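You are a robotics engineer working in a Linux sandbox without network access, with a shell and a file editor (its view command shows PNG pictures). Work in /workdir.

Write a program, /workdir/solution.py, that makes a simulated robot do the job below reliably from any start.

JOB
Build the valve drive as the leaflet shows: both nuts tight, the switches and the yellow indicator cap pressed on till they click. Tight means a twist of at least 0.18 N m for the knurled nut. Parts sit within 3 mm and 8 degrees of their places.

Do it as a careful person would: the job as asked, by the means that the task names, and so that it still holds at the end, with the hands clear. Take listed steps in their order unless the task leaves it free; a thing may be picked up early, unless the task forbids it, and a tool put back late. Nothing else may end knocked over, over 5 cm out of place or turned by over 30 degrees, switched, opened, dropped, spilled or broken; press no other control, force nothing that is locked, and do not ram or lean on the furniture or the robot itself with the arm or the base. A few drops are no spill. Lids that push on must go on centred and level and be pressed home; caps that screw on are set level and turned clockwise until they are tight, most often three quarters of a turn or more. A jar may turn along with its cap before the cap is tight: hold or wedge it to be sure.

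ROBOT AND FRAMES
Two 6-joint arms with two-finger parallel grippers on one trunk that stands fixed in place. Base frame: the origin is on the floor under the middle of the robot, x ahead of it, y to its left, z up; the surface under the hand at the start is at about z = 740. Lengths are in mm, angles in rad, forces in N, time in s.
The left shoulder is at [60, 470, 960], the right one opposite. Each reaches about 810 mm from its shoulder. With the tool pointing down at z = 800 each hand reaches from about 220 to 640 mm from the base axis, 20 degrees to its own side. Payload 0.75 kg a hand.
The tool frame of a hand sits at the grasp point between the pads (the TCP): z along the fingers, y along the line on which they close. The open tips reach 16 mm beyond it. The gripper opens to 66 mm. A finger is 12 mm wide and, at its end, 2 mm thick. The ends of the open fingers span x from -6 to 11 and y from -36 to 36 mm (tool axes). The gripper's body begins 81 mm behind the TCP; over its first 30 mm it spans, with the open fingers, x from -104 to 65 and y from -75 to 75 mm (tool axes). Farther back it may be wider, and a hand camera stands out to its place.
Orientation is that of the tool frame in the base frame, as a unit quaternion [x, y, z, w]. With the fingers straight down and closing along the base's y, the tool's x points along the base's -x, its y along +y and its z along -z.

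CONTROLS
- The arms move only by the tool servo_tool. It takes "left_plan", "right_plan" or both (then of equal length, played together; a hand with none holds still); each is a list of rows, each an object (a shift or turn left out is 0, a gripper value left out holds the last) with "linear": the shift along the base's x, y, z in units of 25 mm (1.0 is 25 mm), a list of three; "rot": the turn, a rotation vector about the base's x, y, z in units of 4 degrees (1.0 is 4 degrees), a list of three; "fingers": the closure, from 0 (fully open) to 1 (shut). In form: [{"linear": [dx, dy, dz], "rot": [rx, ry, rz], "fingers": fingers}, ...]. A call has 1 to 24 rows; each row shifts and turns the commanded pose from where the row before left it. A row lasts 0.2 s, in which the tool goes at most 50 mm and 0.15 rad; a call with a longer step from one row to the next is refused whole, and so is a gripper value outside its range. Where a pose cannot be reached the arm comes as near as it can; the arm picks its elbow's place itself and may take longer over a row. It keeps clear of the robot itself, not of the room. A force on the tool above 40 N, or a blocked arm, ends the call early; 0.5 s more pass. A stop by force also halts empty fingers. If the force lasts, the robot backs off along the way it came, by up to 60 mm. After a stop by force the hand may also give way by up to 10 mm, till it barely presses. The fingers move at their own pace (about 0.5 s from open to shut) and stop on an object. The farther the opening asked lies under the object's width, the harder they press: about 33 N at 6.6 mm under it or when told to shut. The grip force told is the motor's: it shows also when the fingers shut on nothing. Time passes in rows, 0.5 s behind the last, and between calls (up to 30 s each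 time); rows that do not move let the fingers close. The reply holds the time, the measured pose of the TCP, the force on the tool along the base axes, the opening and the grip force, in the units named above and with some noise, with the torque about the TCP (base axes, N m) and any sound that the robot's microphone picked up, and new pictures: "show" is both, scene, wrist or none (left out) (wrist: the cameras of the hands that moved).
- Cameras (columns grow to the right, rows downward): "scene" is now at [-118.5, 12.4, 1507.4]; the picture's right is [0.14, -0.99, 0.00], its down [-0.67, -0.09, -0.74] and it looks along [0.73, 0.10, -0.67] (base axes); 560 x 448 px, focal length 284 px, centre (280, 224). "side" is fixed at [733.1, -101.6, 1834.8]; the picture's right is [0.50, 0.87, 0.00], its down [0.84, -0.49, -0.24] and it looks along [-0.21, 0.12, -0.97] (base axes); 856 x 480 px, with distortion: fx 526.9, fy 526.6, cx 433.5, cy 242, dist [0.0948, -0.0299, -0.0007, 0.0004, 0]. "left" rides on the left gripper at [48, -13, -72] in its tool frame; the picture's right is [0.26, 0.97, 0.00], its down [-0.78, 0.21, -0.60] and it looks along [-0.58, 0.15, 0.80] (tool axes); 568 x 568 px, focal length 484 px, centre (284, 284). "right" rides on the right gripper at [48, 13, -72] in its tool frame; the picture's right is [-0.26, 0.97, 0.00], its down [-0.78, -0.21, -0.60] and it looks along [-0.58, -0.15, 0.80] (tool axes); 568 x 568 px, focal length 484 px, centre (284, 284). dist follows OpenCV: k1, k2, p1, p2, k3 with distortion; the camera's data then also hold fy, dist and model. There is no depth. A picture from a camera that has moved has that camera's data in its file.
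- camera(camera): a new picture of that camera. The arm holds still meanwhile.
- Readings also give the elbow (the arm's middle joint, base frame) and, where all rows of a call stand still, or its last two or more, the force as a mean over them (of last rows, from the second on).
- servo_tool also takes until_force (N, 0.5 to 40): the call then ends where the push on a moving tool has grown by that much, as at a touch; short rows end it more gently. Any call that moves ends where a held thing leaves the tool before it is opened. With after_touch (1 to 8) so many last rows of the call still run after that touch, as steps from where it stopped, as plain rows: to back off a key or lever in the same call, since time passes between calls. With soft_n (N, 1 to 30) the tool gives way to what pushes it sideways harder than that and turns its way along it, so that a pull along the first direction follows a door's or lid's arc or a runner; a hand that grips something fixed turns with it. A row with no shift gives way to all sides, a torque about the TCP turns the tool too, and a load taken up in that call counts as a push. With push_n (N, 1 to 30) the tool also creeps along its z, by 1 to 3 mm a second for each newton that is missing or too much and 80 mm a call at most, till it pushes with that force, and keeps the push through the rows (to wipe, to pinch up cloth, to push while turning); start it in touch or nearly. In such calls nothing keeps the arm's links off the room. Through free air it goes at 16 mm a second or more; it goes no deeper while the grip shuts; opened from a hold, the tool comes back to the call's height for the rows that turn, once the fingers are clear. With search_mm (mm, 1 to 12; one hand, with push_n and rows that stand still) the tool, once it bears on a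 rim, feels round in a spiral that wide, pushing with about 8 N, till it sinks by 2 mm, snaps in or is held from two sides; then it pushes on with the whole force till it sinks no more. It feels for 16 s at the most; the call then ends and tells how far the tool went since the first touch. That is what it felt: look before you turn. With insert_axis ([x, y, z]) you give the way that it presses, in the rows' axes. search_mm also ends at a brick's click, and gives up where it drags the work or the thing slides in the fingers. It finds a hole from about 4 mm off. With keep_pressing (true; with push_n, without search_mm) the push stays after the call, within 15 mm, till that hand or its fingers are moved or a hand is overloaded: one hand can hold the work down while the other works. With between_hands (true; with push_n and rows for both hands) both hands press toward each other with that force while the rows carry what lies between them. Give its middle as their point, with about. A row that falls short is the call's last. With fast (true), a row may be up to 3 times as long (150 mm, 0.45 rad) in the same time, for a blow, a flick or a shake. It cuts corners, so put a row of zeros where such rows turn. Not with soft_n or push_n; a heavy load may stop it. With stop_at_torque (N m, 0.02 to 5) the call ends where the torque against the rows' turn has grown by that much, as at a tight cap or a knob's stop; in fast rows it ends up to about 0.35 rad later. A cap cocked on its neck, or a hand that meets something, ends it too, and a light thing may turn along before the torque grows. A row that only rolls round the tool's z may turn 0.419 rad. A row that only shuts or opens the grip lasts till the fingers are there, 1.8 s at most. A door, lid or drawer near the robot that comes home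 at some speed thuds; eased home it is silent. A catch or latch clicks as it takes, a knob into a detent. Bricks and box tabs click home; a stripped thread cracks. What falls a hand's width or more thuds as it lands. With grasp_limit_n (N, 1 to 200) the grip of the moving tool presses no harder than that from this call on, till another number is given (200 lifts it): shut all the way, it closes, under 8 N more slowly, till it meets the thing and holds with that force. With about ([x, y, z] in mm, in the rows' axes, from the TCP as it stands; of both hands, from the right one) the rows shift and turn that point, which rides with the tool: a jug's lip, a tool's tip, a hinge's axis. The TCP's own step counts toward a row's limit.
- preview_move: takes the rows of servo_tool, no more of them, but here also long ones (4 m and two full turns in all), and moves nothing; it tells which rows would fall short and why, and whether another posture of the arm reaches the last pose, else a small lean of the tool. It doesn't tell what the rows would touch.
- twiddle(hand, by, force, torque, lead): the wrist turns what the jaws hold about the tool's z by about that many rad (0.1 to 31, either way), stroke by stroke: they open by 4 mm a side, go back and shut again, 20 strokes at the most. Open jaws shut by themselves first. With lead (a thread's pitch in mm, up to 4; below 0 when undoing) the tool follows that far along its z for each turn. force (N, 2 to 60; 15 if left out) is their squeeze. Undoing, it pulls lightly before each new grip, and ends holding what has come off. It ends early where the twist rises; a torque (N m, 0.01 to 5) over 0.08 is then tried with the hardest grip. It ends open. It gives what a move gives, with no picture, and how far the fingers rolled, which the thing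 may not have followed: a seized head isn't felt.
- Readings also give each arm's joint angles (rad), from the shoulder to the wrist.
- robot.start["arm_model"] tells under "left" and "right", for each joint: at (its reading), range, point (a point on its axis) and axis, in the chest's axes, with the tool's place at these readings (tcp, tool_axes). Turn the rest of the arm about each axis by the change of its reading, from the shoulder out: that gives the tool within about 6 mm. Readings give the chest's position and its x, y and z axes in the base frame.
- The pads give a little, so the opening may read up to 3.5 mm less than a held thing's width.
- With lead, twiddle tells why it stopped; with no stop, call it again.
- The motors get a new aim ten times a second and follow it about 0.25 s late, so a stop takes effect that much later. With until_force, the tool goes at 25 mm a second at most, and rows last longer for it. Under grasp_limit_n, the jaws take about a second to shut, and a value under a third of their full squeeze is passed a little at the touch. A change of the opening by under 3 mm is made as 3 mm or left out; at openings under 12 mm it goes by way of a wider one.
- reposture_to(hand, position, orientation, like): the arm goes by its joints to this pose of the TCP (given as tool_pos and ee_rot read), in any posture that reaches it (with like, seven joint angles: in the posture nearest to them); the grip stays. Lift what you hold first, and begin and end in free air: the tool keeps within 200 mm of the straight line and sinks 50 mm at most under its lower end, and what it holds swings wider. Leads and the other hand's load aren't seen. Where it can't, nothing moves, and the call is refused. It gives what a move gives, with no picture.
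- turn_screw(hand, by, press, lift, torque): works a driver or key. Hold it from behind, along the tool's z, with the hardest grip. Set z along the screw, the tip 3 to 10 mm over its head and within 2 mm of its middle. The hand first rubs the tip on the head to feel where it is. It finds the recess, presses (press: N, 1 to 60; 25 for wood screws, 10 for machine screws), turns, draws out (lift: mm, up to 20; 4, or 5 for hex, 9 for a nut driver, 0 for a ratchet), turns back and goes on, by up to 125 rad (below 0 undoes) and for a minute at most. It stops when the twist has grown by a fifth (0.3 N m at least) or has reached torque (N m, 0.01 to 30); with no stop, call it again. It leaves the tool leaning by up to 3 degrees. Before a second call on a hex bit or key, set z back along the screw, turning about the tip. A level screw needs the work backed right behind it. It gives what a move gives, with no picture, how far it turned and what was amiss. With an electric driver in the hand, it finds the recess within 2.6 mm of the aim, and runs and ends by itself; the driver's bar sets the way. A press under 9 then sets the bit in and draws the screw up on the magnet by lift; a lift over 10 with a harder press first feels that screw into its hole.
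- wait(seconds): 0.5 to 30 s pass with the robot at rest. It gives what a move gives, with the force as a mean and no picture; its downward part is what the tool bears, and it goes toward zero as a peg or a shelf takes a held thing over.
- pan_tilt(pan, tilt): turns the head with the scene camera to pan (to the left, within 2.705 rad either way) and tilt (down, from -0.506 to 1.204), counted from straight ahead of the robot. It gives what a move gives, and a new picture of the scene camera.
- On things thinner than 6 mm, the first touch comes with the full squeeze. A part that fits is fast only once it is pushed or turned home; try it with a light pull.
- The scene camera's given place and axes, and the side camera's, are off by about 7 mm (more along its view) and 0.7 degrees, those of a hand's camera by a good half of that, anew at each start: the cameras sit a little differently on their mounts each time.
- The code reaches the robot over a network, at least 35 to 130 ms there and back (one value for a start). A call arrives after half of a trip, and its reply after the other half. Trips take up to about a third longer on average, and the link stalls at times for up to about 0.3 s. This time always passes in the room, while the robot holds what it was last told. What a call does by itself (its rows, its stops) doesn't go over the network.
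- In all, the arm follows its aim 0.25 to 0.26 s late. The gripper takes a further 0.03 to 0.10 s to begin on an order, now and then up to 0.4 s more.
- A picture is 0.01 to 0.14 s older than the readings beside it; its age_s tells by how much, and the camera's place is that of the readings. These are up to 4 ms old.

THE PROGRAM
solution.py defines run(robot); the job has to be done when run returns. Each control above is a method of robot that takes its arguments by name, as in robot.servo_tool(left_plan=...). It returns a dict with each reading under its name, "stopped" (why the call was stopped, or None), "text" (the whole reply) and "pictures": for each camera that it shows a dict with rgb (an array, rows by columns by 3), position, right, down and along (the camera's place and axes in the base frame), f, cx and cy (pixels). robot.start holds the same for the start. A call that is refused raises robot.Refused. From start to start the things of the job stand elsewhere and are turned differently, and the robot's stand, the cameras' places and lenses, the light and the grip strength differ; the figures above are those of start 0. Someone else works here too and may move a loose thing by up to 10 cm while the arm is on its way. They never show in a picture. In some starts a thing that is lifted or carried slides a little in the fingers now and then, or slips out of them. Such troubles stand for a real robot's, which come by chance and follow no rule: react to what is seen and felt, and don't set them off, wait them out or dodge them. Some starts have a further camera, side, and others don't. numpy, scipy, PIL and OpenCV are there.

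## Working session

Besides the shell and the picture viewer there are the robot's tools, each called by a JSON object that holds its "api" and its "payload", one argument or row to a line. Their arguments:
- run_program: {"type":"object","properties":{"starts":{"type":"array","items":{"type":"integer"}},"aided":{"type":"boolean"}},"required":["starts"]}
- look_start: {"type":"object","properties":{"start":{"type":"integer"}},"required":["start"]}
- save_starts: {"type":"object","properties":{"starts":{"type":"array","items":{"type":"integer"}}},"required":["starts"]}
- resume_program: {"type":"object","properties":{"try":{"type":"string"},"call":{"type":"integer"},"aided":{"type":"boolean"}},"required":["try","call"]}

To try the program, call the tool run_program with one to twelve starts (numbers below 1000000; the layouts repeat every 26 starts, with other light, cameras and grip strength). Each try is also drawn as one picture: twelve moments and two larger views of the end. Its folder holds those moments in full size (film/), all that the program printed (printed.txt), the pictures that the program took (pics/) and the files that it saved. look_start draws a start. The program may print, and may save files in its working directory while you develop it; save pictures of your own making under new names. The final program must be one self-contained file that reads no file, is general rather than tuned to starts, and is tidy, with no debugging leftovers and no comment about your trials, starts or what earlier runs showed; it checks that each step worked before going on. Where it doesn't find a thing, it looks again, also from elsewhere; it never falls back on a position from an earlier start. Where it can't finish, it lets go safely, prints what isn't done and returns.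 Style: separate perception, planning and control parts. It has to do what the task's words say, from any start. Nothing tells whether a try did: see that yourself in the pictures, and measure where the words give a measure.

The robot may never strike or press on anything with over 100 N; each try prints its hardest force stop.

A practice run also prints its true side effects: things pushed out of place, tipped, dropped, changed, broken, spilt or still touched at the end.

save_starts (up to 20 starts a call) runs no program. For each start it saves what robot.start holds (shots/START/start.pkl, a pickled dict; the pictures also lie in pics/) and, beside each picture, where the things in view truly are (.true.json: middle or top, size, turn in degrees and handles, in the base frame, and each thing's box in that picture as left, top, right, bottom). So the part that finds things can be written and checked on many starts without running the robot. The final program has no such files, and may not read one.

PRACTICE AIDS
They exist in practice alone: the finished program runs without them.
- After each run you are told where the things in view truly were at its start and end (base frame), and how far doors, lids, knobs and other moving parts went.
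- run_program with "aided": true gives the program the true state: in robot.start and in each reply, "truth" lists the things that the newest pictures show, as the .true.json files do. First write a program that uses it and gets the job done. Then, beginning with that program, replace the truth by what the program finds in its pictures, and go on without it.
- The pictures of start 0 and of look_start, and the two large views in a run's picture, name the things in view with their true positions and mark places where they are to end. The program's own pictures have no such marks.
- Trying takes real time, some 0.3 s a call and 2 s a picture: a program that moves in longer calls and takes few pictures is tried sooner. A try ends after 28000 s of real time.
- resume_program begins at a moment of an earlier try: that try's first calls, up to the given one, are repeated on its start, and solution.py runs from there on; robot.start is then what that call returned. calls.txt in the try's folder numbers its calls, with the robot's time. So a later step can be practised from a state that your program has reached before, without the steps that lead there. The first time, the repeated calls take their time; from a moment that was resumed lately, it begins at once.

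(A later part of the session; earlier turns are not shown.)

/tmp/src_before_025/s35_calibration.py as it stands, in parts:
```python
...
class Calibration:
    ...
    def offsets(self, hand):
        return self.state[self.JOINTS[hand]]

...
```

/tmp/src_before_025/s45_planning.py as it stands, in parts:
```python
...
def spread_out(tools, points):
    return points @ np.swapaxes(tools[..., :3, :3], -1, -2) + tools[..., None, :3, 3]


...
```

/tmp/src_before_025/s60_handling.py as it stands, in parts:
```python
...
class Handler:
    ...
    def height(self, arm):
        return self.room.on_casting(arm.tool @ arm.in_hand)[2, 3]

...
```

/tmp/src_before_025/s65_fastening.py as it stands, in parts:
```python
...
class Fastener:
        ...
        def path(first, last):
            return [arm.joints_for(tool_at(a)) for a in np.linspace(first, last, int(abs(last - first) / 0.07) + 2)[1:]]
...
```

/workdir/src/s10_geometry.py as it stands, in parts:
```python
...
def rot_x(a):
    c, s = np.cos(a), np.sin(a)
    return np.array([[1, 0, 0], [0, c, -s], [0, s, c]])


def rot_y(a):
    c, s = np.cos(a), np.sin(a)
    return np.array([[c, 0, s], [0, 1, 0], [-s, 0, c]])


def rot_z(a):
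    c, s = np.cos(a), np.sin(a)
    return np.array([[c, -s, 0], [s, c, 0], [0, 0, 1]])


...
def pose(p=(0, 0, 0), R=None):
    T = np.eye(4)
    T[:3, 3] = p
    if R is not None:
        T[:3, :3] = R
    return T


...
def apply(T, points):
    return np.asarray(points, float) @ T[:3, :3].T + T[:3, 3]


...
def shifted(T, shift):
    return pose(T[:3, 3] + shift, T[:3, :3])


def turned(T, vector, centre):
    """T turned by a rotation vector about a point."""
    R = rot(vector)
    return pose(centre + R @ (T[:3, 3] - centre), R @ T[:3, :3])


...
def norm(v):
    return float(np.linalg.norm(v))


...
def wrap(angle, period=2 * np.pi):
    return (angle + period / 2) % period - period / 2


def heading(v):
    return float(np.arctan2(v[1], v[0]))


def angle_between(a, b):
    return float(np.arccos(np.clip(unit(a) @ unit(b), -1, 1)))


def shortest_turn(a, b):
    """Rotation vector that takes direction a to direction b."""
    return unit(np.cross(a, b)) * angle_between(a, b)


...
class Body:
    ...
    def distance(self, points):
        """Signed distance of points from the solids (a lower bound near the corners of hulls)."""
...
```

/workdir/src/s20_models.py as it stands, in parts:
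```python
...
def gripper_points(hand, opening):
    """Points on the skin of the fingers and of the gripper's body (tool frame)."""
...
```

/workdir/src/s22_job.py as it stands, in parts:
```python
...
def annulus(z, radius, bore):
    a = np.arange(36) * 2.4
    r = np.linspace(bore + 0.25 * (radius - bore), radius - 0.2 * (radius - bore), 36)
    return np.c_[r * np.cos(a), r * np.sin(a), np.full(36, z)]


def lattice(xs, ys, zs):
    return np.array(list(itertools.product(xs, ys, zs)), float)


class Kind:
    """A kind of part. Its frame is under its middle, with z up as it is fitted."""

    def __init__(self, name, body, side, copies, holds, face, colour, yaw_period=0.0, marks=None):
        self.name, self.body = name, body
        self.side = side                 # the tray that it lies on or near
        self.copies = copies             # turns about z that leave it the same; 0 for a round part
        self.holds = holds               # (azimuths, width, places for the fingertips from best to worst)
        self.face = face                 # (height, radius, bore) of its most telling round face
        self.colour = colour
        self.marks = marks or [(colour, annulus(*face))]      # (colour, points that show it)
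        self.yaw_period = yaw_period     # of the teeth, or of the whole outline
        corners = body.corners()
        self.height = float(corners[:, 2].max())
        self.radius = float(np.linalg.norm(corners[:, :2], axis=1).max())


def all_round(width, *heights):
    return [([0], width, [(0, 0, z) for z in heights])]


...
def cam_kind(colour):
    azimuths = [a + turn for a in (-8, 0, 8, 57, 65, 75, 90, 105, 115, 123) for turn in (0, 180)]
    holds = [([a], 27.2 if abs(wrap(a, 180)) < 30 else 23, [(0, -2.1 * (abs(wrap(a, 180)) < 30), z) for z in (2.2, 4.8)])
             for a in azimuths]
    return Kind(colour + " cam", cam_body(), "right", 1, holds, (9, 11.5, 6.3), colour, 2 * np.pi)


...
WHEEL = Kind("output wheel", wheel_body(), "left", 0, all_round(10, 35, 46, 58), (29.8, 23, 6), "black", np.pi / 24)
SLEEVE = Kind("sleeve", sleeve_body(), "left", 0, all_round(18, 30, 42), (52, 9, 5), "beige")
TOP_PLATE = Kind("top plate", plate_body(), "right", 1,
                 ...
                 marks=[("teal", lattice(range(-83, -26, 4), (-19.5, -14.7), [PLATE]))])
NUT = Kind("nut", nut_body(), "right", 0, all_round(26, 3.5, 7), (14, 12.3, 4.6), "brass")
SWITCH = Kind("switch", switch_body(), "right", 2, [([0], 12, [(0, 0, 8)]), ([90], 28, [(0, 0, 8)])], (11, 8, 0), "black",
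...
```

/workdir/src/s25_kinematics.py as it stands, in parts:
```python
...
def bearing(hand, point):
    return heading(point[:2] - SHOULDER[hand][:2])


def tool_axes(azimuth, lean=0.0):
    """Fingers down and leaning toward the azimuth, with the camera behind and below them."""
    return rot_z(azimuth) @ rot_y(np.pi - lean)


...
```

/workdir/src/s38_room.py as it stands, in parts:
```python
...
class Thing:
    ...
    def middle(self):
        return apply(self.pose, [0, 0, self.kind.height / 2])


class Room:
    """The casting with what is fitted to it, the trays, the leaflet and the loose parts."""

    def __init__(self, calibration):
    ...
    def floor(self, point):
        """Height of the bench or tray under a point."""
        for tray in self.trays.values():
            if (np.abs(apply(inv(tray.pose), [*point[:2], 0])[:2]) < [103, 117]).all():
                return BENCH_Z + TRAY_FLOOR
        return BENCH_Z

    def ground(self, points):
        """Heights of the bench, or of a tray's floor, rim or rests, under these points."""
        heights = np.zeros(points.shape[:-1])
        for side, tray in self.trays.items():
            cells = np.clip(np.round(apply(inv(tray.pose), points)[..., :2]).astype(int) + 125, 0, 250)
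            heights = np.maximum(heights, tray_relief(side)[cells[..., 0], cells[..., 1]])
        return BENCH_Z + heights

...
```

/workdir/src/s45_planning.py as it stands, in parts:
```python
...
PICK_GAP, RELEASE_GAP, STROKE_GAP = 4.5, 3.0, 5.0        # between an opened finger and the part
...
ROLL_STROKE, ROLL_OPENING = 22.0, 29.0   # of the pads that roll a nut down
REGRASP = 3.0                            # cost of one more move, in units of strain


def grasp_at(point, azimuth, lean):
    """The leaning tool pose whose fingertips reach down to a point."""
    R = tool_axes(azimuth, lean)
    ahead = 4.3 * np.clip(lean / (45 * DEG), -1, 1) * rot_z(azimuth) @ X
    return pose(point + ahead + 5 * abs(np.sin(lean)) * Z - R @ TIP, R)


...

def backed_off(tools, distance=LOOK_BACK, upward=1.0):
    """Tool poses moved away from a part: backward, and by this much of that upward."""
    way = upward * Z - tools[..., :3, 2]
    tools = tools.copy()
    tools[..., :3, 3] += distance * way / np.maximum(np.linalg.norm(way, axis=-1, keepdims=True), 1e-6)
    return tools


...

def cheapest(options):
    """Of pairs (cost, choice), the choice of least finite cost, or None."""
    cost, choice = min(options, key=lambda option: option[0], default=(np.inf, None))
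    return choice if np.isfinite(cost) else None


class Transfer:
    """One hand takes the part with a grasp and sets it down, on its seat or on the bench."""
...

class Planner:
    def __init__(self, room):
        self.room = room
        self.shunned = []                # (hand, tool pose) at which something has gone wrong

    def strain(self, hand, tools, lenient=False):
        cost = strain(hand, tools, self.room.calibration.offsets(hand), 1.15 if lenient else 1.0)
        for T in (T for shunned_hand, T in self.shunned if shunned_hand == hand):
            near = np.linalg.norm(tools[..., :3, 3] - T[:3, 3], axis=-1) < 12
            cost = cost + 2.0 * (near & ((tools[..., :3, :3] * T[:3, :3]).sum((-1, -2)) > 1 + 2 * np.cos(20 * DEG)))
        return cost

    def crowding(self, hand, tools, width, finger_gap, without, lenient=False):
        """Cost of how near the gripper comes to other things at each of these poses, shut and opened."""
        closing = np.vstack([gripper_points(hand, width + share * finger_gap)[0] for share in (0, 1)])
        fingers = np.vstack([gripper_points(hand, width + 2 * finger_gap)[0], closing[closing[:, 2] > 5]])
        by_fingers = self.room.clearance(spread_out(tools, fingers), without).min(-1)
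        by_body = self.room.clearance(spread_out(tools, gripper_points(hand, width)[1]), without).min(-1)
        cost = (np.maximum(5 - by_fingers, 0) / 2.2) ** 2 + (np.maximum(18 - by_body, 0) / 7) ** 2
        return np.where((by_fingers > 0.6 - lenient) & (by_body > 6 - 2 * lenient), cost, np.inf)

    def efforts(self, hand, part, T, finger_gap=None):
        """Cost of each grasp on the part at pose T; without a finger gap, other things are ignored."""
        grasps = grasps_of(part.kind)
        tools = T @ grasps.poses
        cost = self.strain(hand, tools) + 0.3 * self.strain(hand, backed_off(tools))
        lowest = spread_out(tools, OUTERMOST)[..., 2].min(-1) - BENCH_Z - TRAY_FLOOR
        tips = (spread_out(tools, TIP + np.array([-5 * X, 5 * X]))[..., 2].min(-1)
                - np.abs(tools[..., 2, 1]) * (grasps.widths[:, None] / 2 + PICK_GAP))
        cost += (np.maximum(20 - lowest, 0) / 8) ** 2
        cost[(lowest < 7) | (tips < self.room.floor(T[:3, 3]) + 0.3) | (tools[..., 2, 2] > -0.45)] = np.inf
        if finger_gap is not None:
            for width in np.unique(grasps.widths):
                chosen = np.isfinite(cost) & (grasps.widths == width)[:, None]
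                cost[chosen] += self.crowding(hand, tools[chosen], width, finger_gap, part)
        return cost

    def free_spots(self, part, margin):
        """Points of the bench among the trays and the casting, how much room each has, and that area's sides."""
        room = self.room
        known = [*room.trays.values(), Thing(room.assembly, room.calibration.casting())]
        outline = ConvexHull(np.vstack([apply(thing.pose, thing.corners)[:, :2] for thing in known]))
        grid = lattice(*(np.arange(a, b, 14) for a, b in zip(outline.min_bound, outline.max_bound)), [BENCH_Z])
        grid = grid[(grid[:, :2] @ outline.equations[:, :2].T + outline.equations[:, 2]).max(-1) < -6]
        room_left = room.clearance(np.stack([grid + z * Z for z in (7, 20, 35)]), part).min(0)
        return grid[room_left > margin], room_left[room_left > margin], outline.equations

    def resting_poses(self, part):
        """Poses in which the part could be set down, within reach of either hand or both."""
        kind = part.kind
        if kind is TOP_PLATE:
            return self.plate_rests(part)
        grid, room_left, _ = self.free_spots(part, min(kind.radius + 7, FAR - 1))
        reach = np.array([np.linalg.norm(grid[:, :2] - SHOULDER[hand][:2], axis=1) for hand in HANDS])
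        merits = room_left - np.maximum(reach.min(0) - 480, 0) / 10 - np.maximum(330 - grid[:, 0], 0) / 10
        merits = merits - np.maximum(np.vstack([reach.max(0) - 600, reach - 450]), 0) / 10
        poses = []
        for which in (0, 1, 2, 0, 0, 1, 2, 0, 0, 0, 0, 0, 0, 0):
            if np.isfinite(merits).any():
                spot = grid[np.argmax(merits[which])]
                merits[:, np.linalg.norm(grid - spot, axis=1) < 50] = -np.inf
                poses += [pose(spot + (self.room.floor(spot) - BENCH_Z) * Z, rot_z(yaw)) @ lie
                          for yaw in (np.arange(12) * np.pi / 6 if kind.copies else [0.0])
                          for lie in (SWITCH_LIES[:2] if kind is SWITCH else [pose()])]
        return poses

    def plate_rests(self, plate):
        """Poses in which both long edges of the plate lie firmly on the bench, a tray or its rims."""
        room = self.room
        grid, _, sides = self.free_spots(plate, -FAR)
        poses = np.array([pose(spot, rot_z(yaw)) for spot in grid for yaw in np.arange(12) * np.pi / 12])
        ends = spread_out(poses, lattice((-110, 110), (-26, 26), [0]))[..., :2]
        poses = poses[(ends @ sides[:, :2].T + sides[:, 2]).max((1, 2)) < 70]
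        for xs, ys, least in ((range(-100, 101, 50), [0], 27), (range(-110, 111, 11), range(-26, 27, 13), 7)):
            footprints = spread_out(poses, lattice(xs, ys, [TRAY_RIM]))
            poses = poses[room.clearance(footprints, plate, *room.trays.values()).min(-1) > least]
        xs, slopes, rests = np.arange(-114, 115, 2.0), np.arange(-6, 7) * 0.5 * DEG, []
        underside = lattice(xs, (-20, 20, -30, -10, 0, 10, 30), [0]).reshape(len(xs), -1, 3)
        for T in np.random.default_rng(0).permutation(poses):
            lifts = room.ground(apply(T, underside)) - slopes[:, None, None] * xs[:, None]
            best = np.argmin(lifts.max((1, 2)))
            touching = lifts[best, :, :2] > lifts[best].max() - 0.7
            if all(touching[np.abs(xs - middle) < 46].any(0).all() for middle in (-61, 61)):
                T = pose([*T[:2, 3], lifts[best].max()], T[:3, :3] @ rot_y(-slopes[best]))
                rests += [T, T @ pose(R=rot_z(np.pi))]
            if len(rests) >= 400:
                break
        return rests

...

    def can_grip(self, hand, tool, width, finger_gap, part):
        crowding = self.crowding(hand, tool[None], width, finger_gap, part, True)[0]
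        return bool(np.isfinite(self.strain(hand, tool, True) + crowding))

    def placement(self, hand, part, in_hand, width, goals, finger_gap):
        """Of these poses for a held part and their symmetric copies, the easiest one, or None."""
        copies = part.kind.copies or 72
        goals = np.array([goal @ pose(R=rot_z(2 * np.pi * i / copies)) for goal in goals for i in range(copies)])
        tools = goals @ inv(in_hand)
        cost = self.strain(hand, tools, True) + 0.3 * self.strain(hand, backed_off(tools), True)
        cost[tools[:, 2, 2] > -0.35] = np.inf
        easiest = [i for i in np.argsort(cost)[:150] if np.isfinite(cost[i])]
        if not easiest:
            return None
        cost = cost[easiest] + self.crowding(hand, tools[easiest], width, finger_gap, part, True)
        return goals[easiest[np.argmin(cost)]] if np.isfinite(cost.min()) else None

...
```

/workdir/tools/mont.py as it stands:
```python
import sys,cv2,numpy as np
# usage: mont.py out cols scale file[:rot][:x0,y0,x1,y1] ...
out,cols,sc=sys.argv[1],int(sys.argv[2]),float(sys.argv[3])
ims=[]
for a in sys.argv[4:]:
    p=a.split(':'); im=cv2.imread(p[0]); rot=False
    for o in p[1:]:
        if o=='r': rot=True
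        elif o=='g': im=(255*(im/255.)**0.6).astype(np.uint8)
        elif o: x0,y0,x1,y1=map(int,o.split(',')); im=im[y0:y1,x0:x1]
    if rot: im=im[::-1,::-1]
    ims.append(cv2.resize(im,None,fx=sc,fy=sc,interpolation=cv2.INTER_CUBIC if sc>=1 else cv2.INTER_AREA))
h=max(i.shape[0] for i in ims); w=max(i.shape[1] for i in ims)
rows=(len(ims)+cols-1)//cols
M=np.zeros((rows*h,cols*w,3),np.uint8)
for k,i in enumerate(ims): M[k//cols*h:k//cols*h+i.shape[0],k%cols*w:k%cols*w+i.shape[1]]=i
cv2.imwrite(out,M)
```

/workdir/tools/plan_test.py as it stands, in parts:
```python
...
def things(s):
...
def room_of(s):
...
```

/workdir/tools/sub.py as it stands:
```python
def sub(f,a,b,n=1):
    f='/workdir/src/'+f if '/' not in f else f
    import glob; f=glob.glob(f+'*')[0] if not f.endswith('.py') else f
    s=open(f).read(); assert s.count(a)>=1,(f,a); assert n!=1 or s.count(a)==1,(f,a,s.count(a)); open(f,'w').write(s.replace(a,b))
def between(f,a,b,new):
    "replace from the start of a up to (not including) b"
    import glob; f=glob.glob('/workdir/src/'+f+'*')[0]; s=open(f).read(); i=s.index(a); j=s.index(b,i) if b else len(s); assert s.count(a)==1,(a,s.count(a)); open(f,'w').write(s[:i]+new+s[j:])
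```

```bash
cd /workdir; python3 - <<'E'
import sys; sys.path.insert(0,'/workdir/tools')
from plan_test import *
for s in range(26):
    t=[t for t in things(s) if 'plate' in t['name']]
    if not t: print(s,'none'); continue
    t=t[0]; c=np.array(t['centre']); room=room_of(s)
    print(s,c,t['yaw'],t['tilt'],t['foot_top_z'],[(h[0],round(norm(c[:2]-SHOULDER[h][:2])),round(abs(wrap(t['yaw']-bearing(h,c)/DEG,180)))) for h in HANDS],'in tray',apply(inv(room.trays['right'].pose),c)[:2].round(), round(heading(room.trays['right'].pose[:3,0])/DEG))
E
python3 tools/mont.py /tmp/m.png 2 1.5 shots/25/pics/000_scene.png:150,60,560,330 shots/11/pics/000_scene.png:150,60,560,330
```

```text
0 [ 609. -309.  760.] -77.0 12 [743.0, 777.0] [('l', 953, 22), ('r', 572, 87)] in tray [ 91. -75.] 2
1 [ 577. -250.  761.] -90.0 0 [755.0, 768.0] [('l', 886, 36), ('r', 562, 67)] in tray [100.  17.] -3
2 [ 524. -161.  757.] 158.0 5 [740.0, 774.0] [('l', 783, 32), ('r', 557, 56)] in tray [112.  -5.] -2
3 [ 527. -200.  761.] -90.0 0 [755.0, 768.0] [('l', 817, 35), ('r', 539, 60)] in tray [65.  8.] -2
4 [ 650. -417.  758.] -112.0 5 [742.0, 774.0] [('l', 1065, 56), ('r', 592, 63)] in tray [ 101. -117.] -2
5 [ 612. -197.  759.] 72.0 12 [741.0, 778.0] [('l', 866, 58), ('r', 616, 46)] in tray [ 97. -46.] -2
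6 [ 614. -422.  757.] 89.0 6 [740.0, 775.0] [('l', 1050, 33), ('r', 556, 84)] in tray [  46. -125.] 2
7 [ 664. -296.  759.] 79.0 12 [743.0, 775.0] [('l', 975, 49), ('r', 629, 63)] in tray [112.  14.] -8
8 [ 631. -126.  756.] 4.0 5 [740.0, 773.0] [('l', 825, 50), ('r', 667, 27)] in tray [118.  22.] -2
9 [ 570. -103.  757.] 8.0 0 [751.0, 764.0] [('l', 767, 56), ('r', 628, 28)] in tray [101.   2.] -2
10 [ 584. -245.  761.] -91.0 0 [755.0, 768.0] [('l', 886, 37), ('r', 570, 66)] in tray [89.  4.] -3
11 [ 600. -209.  760.] 113.0 2 [751.0, 770.0] [('l', 868, 15), ('r', 600, 87)] in tray [91. 31.] -2
12 [ 617. -129.  758.] 75.0 12 [741.0, 776.0] [('l', 818, 58), ('r', 653, 44)] in tray [94. 25.] -3
13 [555. -88. 761.] 0.0 12 [745.0, 776.0] [('l', 746, 48), ('r', 625, 38)] in tray [38. 50.] 2
14 [ 660. -170.  760.] -109.0 12 [741.0, 779.0] [('l', 877, 62), ('r', 671, 44)] in tray [94. 35.] -1
15 [ 652. -273.  761.] -103.0 0 [755.0, 768.0] [('l', 950, 52), ('r', 624, 59)] in tray [79. 24.] -6
16 [ 604. -246.  760.] 88.0 5 [743.0, 776.0] [('l', 899, 39), ('r', 588, 66)] in tray [ 89. -93.] -2
17 [ 577. -250.  761.] -90.0 0 [755.0, 768.0] [('l', 886, 36), ('r', 562, 67)] in tray [62. 20.] -3
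18 [ 619. -442.  756.] -83.0 5 [740.0, 772.0] [('l', 1070, 25), ('r', 560, 86)] in tray [  60. -137.] 1
19 [ 606. -286.  759.] 149.0 5 [745.0, 773.0] [('l', 933, 23), ('r', 576, 50)] in tray [ 82. -40.] -2
20 [ 577. -250.  761.] -90.0 0 [755.0, 768.0] [('l', 886, 36), ('r', 562, 67)] in tray [58.  5.] 2
21 [ 616. -252.  757.] -126.0 0 [751.0, 764.0] [('l', 911, 74), ('r', 597, 33)] in tray [ 101. -102.] -2
22 [ 611. -351.  760.] 90.0 5 [745.0, 776.0] [('l', 989, 34), ('r', 564, 78)] in tray [ 52. -49.] -2
23 [ 527. -200.  761.] -90.0 0 [755.0, 768.0] [('l', 817, 35), ('r', 539, 60)] in tray [96.  8.] -2
24 [ 551. -491.  760.] -114.0 5 [744.0, 776.0] [('l', 1079, 51), ('r', 491, 68)] in tray [ 80. -92.] 3
25 [ 634. -169.  756.] -59.0 7 [740.0, 772.0] [('l', 859, 11), ('r', 648, 87)] in tray [123. -69.] -2
```

View /tmp/m.png

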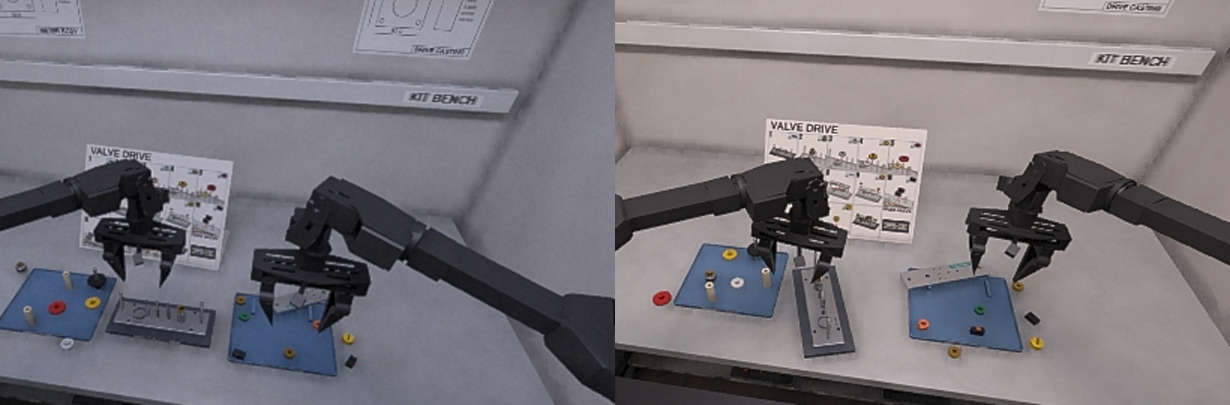

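```bash
cd /workdir; python3 - <<'E'
import sys; sys.path.insert(0,'/workdir/tools')
from sub import *
# ---- job: lies
between('s22','''class Kind:''','''def all_round(''','''def lying(down, centre, height):
    """The pose on a level plane of a part whose direction down points at the plane from this height."""
    R = rot_x(np.pi) if down[2] > 0.999 else rot(shortest_turn(np.asarray(down, float), -Z))
    return pose(height * Z - R @ centre, R)


def balance(body):
    """A part's centre of mass, and the poses in which it lies firmly, from the most upright one on."""
    if body.hulls:
        corners, planes = body.hulls[0]
        centre = corners.mean(0)
        faces = [(n, ((body.corners() - centre) @ n).max()) for n in planes[:, :3]]
    else:
        _, _, radii, bottoms, tops = body.cylinders[body.cylinders[:, 1] == 0].T
        centre = np.average((bottoms + tops) / 2, weights=radii ** 2 * (tops - bottoms)) * Z
        profile = np.vstack([np.c_[side * radii, zs - centre[2]] for side in (-1, 1) for zs in (bottoms, tops)])
        hull, faces = ConvexHull(profile), []
        for (out, up, offset), ends in zip(hull.equations, profile[hull.simplices]):
            along = ends @ [-up, out]
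            if out > -1e-6 and min(-along.min(), along.max()) > -0.19 * offset:
                faces.append((np.array([out, 0, up]), -offset))
    return centre, [lying(down, centre, height) for down, height in sorted(faces, key=lambda face: face[0][2])]


class Kind:
    """A kind of part. Its frame is under its middle, with z up as it is fitted."""

    def __init__(self, name, body, side, copies, holds, face, colour, yaw_period=0.0, marks=None, reversible=False):
        self.name, self.body = name, body
        self.side = side                 # the tray that it lies on or near
        self.copies = copies             # turns about z that leave it the same; 0 for a round part
        self.holds = holds               # (azimuths, width, places for the fingertips from best to worst)
        self.face = face                 # (height, radius, bore) of its most telling round face
        self.colour = colour
        self.marks = marks or [(colour, annulus(*face))]      # (colour, points that show it)
        self.yaw_period = yaw_period     # of the teeth, or of the whole outline
        self.reversible = reversible     # the same either way up
        corners = body.corners()
        self.height = float(corners[:, 2].max())
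        self.radius = float(np.linalg.norm(corners[:, :2], axis=1).max())
        self.centre, self.lies = balance(body)


''')
sub('s22','''holds, (9, 11.5, 6.3), colour, 2 * np.pi)''','''holds, (9, 11.5, 6.3), colour, 2 * np.pi, reversible=True)''')
sub('s22','''(52, 9, 5), "beige")''','''(52, 9, 5), "beige", reversible=True)''')
sub('s22','''(14, 12.3, 4.6), "brass")''','''(14, 12.3, 4.6), "brass", reversible=True)''')
# ---- planning
between('s45','''def grasp_at(''','''def backed_off(''','''def grasp_at(point, azimuth, lean, ahead=4.3):
    """The leaning tool pose whose fingertips reach down to a point, and this far past it."""
    R = tool_axes(azimuth, lean)
    past = ahead * np.clip(lean / (45 * DEG), -1, 1) * rot_z(azimuth) @ X
    return pose(point + past + 5 * abs(np.sin(lean)) * Z - R @ TIP, R)


class Grasps:
    """All grasps of a kind of part: tool poses in its frame, by grasp and by symmetric copy."""

    def __init__(self, kind, tumbled):
        count = kind.copies or 36
        copies = np.array([pose(R=rot_z(2 * np.pi * i / count)) for i in range(count)])
        leans = range(-100, 101, 5) if kind is SWITCH else range(-32, 57, 4)
        depths = (4.3, 0.0) if tumbled or kind is SWITCH else (4.3,)
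        rows = []
        for azimuths, width, points in kind.holds:
            for azimuth, lean, (rank, point), ahead in itertools.product(azimuths, leans, enumerate(points), depths):
                cost = (lean / 35) ** 2 + 0.5 * rank + 0.4 * (ahead == 0)
                rows.append((grasp_at(point, azimuth * DEG, lean * DEG, ahead), width, cost))
            # A part that has tumbled is gripped round its waist, from any side.
            waist = width if kind.copies else round(2 * kind.body.cylinders[:, 2].max())
            for azimuth, lean, ahead in itertools.product(azimuths, range(-180, 180, 8), depths * tumbled):
                R = tool_axes(azimuth * DEG, lean * DEG)
                rows.append((pose(kind.centre + points[0][1] * Y - R @ (TIP - ahead * Z), R), waist, 2.5 + (ahead == 0)))
        body_points = gripper_points("left", 0)[1]
        rows = [(copies @ T, *rest) for T, *rest in rows if kind.body.distance(apply(T, body_points)).min() > 8]
        self.poses, self.widths, self.costs = map(np.array, zip(*rows))


grasps_of = functools.lru_cache(None)(Grasps)


''')
between('s45','''class Planner:''','''    def crowding(''','''class Planner:
    def __init__(self, room):
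        self.room = room
        self.shunned = []                # (hand, tool pose) at which something has gone wrong

    def strain(self, hand, tools, limit=1.0):
        cost = strain(hand, tools, self.room.calibration.offsets(hand), limit)
        for T in (T for shunned_hand, T in self.shunned if shunned_hand == hand):
            near = np.linalg.norm(tools[..., :3, 3] - T[:3, 3], axis=-1) < 12
            cost = cost + 2.0 * (near & ((tools[..., :3, :3] * T[:3, :3]).sum((-1, -2)) > 1 + 2 * np.cos(20 * DEG)))
        return cost

''')
between('s45','''    def efforts(''','''    def free_spots(''','''    def efforts(self, hand, part, T, limit, finger_gap=None):
        """Cost of each grasp on the part at pose T; without a finger gap, other things are ignored."""
        grasps = grasps_of(part.kind, part.tumbled)
        tools = T @ grasps.poses
        tips = (spread_out(tools, TIP + np.array([-5 * X, 5 * X]))[..., 2].min(-1)
                - np.abs(tools[..., 2, 1]) * (grasps.widths[:, None] / 2 + PICK_GAP))
        above = (tips > self.room.floor(apply(T, part.kind.centre)) + 0.3) & (tools[..., 2, 2] < -0.45)
        lowest = spread_out(tools[above], OUTERMOST)[..., 2].min(-1) - BENCH_Z - TRAY_FLOOR
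        cost = np.full(above.shape, np.inf)
        cost[above] = (self.strain(hand, tools[above], limit) + 0.3 * self.strain(hand, backed_off(tools[above]), limit)
                       + np.where(lowest < 7, np.inf, (np.maximum(20 - lowest, 0) / 8) ** 2))
        if finger_gap is not None:
            for width in np.unique(grasps.widths):
                chosen = np.isfinite(cost) & (grasps.widths == width)[:, None]
                cost[chosen] += self.crowding(hand, tools[chosen], width, finger_gap, part)
        return cost

''')
between('s45','''    def resting_poses(''','''    def plate_rests(''','''    def resting_poses(self, part):
        """Poses in which the part could be set down, within reach of either hand or both."""
        kind = part.kind
        if kind is TOP_PLATE:
            return self.plate_rests(part)
        lies = kind.lies if part.tumbled or kind in (WHEEL, SWITCH) else kind.lies[:1]
        lies = [lie for lie in lies if lie[2, 2] > -0.95 and abs(lie[2, 0]) < (0.9 if kind is SWITCH else 2)]
        if part.tumbled and kind in GEARS:
            down = rot_y(-TOPPLE) @ -Z
            lies.append(lying(down, kind.centre, ((kind.body.corners() - kind.centre) @ down).max() - 1))
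        extent = max(np.linalg.norm(apply(lie, part.corners)[:, :2], axis=1).max() for lie in lies)
        grid, room_left, _ = self.free_spots(part, min(extent + 7, FAR - 1))
        reach = np.array([np.linalg.norm(grid[:, :2] - SHOULDER[hand][:2], axis=1) for hand in HANDS])
        merits = room_left - np.maximum(reach.min(0) - 480, 0) / 10 - np.maximum(330 - grid[:, 0], 0) / 10
        merits = merits - np.maximum(np.vstack([reach.max(0) - 600, reach - 450]), 0) / 10
        poses = []
        for which in (0, 1, 2, 0, 0, 1, 2, 0, 0, 0, 0, 0, 0, 0)[:14 if len(lies) == 1 else 9]:
            if np.isfinite(merits).any():
                spot = grid[np.argmax(merits[which])]
                merits[:, np.linalg.norm(grid - spot, axis=1) < 50] = -np.inf
                poses += [pose([*spot[:2], self.room.floor(spot)], rot_z(yaw)) @ lie for lie in lies
                          for yaw in np.arange(12 if kind.copies or lie[2, 2] < 0.9 else 1) * np.pi / 6]
        return poses

''')
sub('s45','''        for T in np.random.default_rng(0).permutation(poses):
            lifts =''','''        for T in np.random.default_rng(0).permutation(poses):
            cell = tuple(np.round(np.r_[T[:2, 3] / 45, 10 * T[:2, 0]]))
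            if cell in rests:
                continue
            lifts =''')
sub('s45','''np.arange(-6, 7) * 0.5 * DEG, []''','''np.arange(-6, 7) * 0.5 * DEG, {}''')
between('s45','''                T = pose([*T[:2, 3], lifts[best].max()]''','''    def can_grip(''','''                rests[cell] = pose([*T[:2, 3], lifts[best].max()], T[:3, :3] @ rot_y(-slopes[best]))
        return [T @ pose(R=rot_z(turn)) for T in rests.values() for turn in (0, np.pi)]

    def transfer(self, part, seat):
        """The first move of the cheapest chain that brings the part to its seat, or None."""
        best = self._chain(part, [part.pose, seat], 1.0)
        if best is None or best[0] > 2 * REGRASP:
            poses = [part.pose, seat] + self.resting_poses(part)
            best = self._chain(part, poses, 1.0) or self._chain(part, poses, 1.13)
        return best and best[1]

    def _chain(self, part, poses, limit):
        """Cost and first move of the cheapest way from pose 0 to pose 1; collisions are tested only as needed."""
        grasps, exact = grasps_of(part.kind, part.tumbled), {}
        starts = poses[:2] + [toppled(part.kind, T) for T in poses[2:]]

        def costs(T, hand, finger_gap=None):
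            return self.efforts(hand, part, T, limit, finger_gap).astype(np.float32)

        def table(places):
            return np.array([[costs(T, hand).min(1) + grasps.costs / 2 for hand in HANDS] for T in places], np.float32)
        leave = table(poses)
        take = np.array([row if T is start else table([start])[0] for row, T, start in zip(leave, poses, starts)])
        leave[1] += grasps.costs / 2
        moves = np.array([(leave + row).min((1, 2)) for row in take]) + REGRASP
        while True:
            onward = np.where(np.arange(len(poses)) == 1, 0, np.inf)
            for _ in range(5):
                onward = np.minimum(onward, (moves + onward).min(1))
            if not np.isfinite(onward[0]):
                return None
            legs, a = [], 0
            while a != 1:
                b = int(np.argmin(moves[a] + onward))
                legs.append((a, b, *np.unravel_index(np.argmin(take[a] + leave[b]), take[a].shape)))
                a = b
            untested = {(i, h) for a, b, h, _ in legs for i in (a, b) if (i, h) not in exact}
            if not untested:
                _, b, h, index = legs[0]
                taken, left = (grasps.poses[index, np.argmin(exact[i, h][index])] for i in (0, b))
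                return onward[0], Transfer(HANDS[h], grasps.widths[index], taken, poses[b] @ left @ inv(taken), b == 1)
            for i, h in untested:
                exact[i, h] = costs(poses[i], HANDS[h], RELEASE_GAP if i == 1 else PICK_GAP)
                leave[i, h] = exact[i, h].min(1) + grasps.costs / (1 + (i != 1))
                take[i, h] = leave[i, h] if starts[i] is poses[i] else take[i, h]
                moves[i], moves[:, i] = ((rows + row).min((1, 2)) + REGRASP for rows, row in ((leave, take[i]), (take, leave[i])))

    def hooking(self, part):
        """The hand, its pose behind a part and its opening, and the pull that slides the part nearer; or None."""
        options, corners = [], apply(part.pose, part.corners)
        opening = round(min(part.kind.radius, 50))
        for hand, lean, aside, length in itertools.product(HANDS, range(8, 53, 6), (0, -1, 1), (40, 28, 16)):
            azimuth = bearing(hand, part.middle)
            if part.kind is TOP_PLATE:
                azimuth += wrap(heading(part.pose[:3, 1]) - azimuth, np.pi)
            R, ahead = tool_axes(azimuth, lean * DEG), rot_z(azimuth) @ X
            place = part.middle + (((corners - part.middle) @ ahead).max() + 11) * ahead + aside * opening / 2 * R[:, 1]
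            under = self.room.ground(place + lattice(range(-length - 8, 9, 2), (-opening / 2, opening / 2), [0]) @ rot_z(-azimuth))
            T = pose([*place[:2], under.max() + 1.5 + 5 * np.sin(lean * DEG)] - R @ TIP, R)
            edge = part.kind.body.distance(apply(inv(part.pose), [[*(place - 14 * ahead)[:2], under.max() + z] for z in range(4, 24)]))
            tools = np.array([shifted(T, -share * length * ahead) for share in (0, 0.5, 1)])
            cost = self.strain(hand, tools).max() + 0.3 * self.strain(hand, shifted(T, 30 * Z))
            if np.isfinite(cost) and edge.min() < 0:
                cost += 0.3 * self.crowding(hand, tools, opening, 0, part).max() + (lean / 30) ** 2
                options.append((cost + 0.3 * abs(aside) + (40 - length) / 8, (hand, T, opening, -(length + 0.0) * ahead)))
        return cheapest(options)

''')
sub('s45','self.strain(hand, tool, True)','self.strain(hand, tool, LENIENT)')
sub('s45','self.strain(hand, tools, True) + 0.3 * self.strain(hand, backed_off(tools), True)','self.strain(hand, tools, LENIENT) + 0.3 * self.strain(hand, backed_off(tools), LENIENT)')
sub('s45','''REGRASP = 3.0 ''','''TOPPLE = 58 * DEG                        # a gear let go on its edge at this tilt falls flat
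LENIENT = 1.22                           # limit of strain for a move that is under way
REGRASP = 3.0 ''')
sub('s45','''def cheapest(options):''','''def toppled(kind, T):
    """The pose in which a part comes to rest when it is let go at pose T."""
    if kind not in GEARS or abs(angle_between(T[:3, 2], Z) - TOPPLE) > DEG:
        return T
    rim = apply(T, kind.body.corners())
    return turned(T, shortest_turn(T[:3, 2], Z), rim[np.argmin(rim[:, 2])])


def cheapest(options):''')
sub('s38','''        return apply(self.pose, [0, 0, self.kind.height / 2])
''','''        return apply(self.pose, [0, 0, self.kind.height / 2])

    @property
    def tumbled(self):
        return bool(self.pose[2, 2] < (-0.3 if self.kind is SWITCH else 0.9))
''')
E
python3 - <<'E'
import sys; sys.path.insert(0,'/workdir/src')
from s45_planning import *
np.set_printoptions(precision=1,suppress=True)
for k in KINDS: print(k.name,k.centre,[(round(angle_between(T[:3,2],Z)/DEG),round(float(apply(T,k.centre)[2]),1)) for T in k.lies],len(grasps_of(k,False).costs),len(grasps_of(k,True).costs))
E
(python3 tools/plan_test.py 0 1 2 3 4 5 6 7 8 9 10 11 12 > /tmp/a.txt 2>&1 & python3 tools/plan_test.py 13 14 15 16 17 18 19 20 21 22 23 24 25 > /tmp/b.txt 2>&1; wait); cat /tmp/a.txt /tmp/b.txt
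```

```text
motor [ 0.   0.  10.8] [(0, 10.8), (90, 14.0), (180, 18.2)] 46 182
white gear [0.  0.  4.5] [(0, 4.5), (133, 11.5), (180, 10.5)] 23 136
yellow gear [0.  0.  4.1] [(0, 4.1), (180, 10.9)] 23 136
red gear [0.  0.  3.8] [(0, 3.8), (180, 11.2)] 23 136
output wheel [ 0.   0.  29.9] [(52, 22.1), (116, 21.1)] 69 228
sleeve [ 0.  0. 26.] [(0, 26.0), (90, 9.1), (180, 26.0)] 46 182
top plate [0.  0.  2.4] [(0, 2.4), (90, 110.0), (90, 26.1), (90, 26.1), (90, 110.0), (180, 9.6)] 428 972
nut [0. 0. 7.] [(0, 7.0), (90, 12.6), (180, 7.0)] 46 182
switch [0.  0.  8.3] [(0, 8.3), (90, 13.8), (90, 5.7), (90, 5.7), (90, 13.8), (180, 10.5)] 164 344
green cam [0.  0.  4.5] [(0, 4.5), (90, 11.5), (180, 4.5)] 920 3640
orange cam [0.  0.  4.5] [(0, 4.5), (90, 11.5), (180, 4.5)] 920 3640
indicator cap [0.  0.  7.2] [(0, 7.2), (90, 13.0), (180, 7.8)] 552 2184
0 5s L8 L12 L12 L16 L20 L0 L-32 R-24 R-8[297] R36[93]r48 R-55 R-50 R-32 R32 R32
1 8s L16 L12 L8 L4 L0 L24 L0 R40 R44[111]r52 R12[297] R-50 R-40 X R-28 R20
2 13s L0 L0 L0 L0 L-4 L0 L0 R10R-32 R12[297] L28[297] R-40 R50L0 L20 L32 R0L0
3 10s L0 L0 L4 L12 L20 L0 L28 R-3L8 R8L0[297] R28[102]r44 R-10L-40 R15R-50 R0L20 R32 R32
4 8s L-28 L32 L28 L32 L36 L16 L48 R4R-32 R-12[297] R48[24]r60 R20R-40R30 R50L35 R44 R44 R40
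5 7s L0 L8 L12 L16 L24 L0 L36 X R24[297] L40[72]r44 R-60 R-50 R0L28 R8L28 R44
6 12s L12R40 L44 L36 L28 L20 L0R32 L8 R16L32 R32[96]r48 R28[162] R-10R-40L30 R-30R-40R25 R28R-32 R-32 R32
7 10s L0R24 L-12R24 L8R20 L36 L32 L0R36 L24 R-30R-20 R36[75]r44 R0[297] R15R-50 R20R-40 R8R12 R-12 R8
8 15s L12 L8 L-12 L0 L0 L24 L0 R32L0 L28[111]r48 R40[297] R50L0 X R12L0 R12L0 R32L0
9 8s L0 L0 L0 L0 L0 L0 L8 R29L0 L32[297] R36[168] R10L-40 R50L10 L16 L0 R-20L4
10 6s L-4 L8 L8 L12 L16 L0 L-28 R28 R36L0[297] R4[297] R-10R-45 R25 R16 R16 R16
11 24s L0 L0 L0 L0 L4 L0 L12 X R12[297] R0L12[147] R-35 R-40L10 R0L8 R0L8 R0L8
12 14s L0 L0 L0 L0 L4 L0 L16 R-28L20 L16[297] R0L16[126] R50 R-40L0 R0L8 R0L8 R0L8
13 12s L20 L16 L12 L8 L0 L28 L0 R13L12 L32[93]r48 R8L0[297] R50L15 R-40L5 R8L0 R32L4 R28L4
14 13s L4 L8 L16 L20 L28 L0 L40 R44L-25L20 R36[297] R8L40[57]r44 R50L25 R-10L-45 R12L32 R-16L28 R8L28
15 6s L0R36 L32 L32 L32 L32 L40 L28 R28 R48[75]r48 R0[297] R-30L-45 R50R20 R12 R16 R12
16 12s L20 L16 L8 L0 L4 L28 L0 R-10L32 R24L28[93]r44 L24[297] R60 R55 L36 R8L0 R8L0
17 14s L4 L12 L16 L20 L28 L0 L40 R2R36 R12[297] R36[66]r52 R-60 X R28 R-16R28 R8L28
18 10s L-32 L28 L32 L36 L40 L20 L52 R40 R16[138] R0L48[12]rNone R10L-50 R20L-45 R0L44 R0L44 R48
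19 28s L20 L16 L16 L16 L16 L12 L20 R6R28 R4[297] R-16L20[120]r48 R50L20 R-15R-40L10 R-24L16 R-16L20 R-20L20
20 5s L28 L28 L20 L16 L8 L40 L0 R-16 R24[111]r48 R0[297] R15 R-45 R-8 R24 R-8
21 12s L0 L0 L0 L0 L0 L12 L0 R3L32 L40[141] L40[297] R10L-45 R50L0 R8L0 R-16L0 R8L0
22 7s L0R12 L28 L32 L36 L40 L24 L44 R16 R-16[297] R36[51]r44 X R-50 R0R28 R28 R28
23 17s L0 L0 L0 L0 L0 L0 L12 R0L0 R28[297] L36[144] R-45 R-50 R0L4 X R40
24 14s L20R0 L0R0 R36 L0R0 R32 L0R12 L44 R-4 R20[153] R0[297] R0L-50 R15R-45 R-4 R0 R0
25 13s L0 L0 L0 L0 L0 L0 L0 X L36[297] R40[297] R55L25 R-5L-45 R8L16 R32L16 R8L16
```

```bash
cd /workdir; ls; wc -l src/*.py dev/*.py tools/*.py
```

```text
dev
pics
runs
shots
solution.py
src
start0
tools
   239 src/s10_geometry.py
   208 src/s20_models.py
   125 src/s22_job.py
    82 src/s25_kinematics.py
   264 src/s30_tracking.py
    91 src/s35_calibration.py
   101 src/s38_room.py
    44 src/s40_finding.py
   206 src/s42_spotting.py
   353 src/s45_planning.py
   259 src/s50_arm.py
   236 src/s55_eyes.py
   173 src/s60_handling.py
   122 src/s65_fastening.py
   103 src/s70_building.py
    28 dev/data.py
    74 dev/exp_roll.py
    49 dev/full.py
    35 dev/kin.py
    19 dev/logs.py
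    46 dev/rig.py
    23 dev/simple.py
    20 dev/survey_data.py
    29 dev/trial.py
    54 dev/viz.py
     9 tools/an1.py
    21 tools/an_ctl.py
    17 tools/an_ctl2.py
    14 tools/an_err.py
    30 tools/an_err2.py
    12 tools/calls.py
    39 tools/fit_cast.py
    38 tools/fit_fingers.py
    77 tools/fit_parts.py
    25 tools/lagfit.py
    17 tools/lagplot.py
    22 tools/lags.py
    10 tools/layouts.py
    17 tools/mont.py
    61 tools/plan_test.py
    20 tools/reach.py
    18 tools/shots.py
    19 tools/spot_test.py
    17 tools/spot_view.py
    14 tools/stiff.py
     7 tools/sub.py
  3487 total
```

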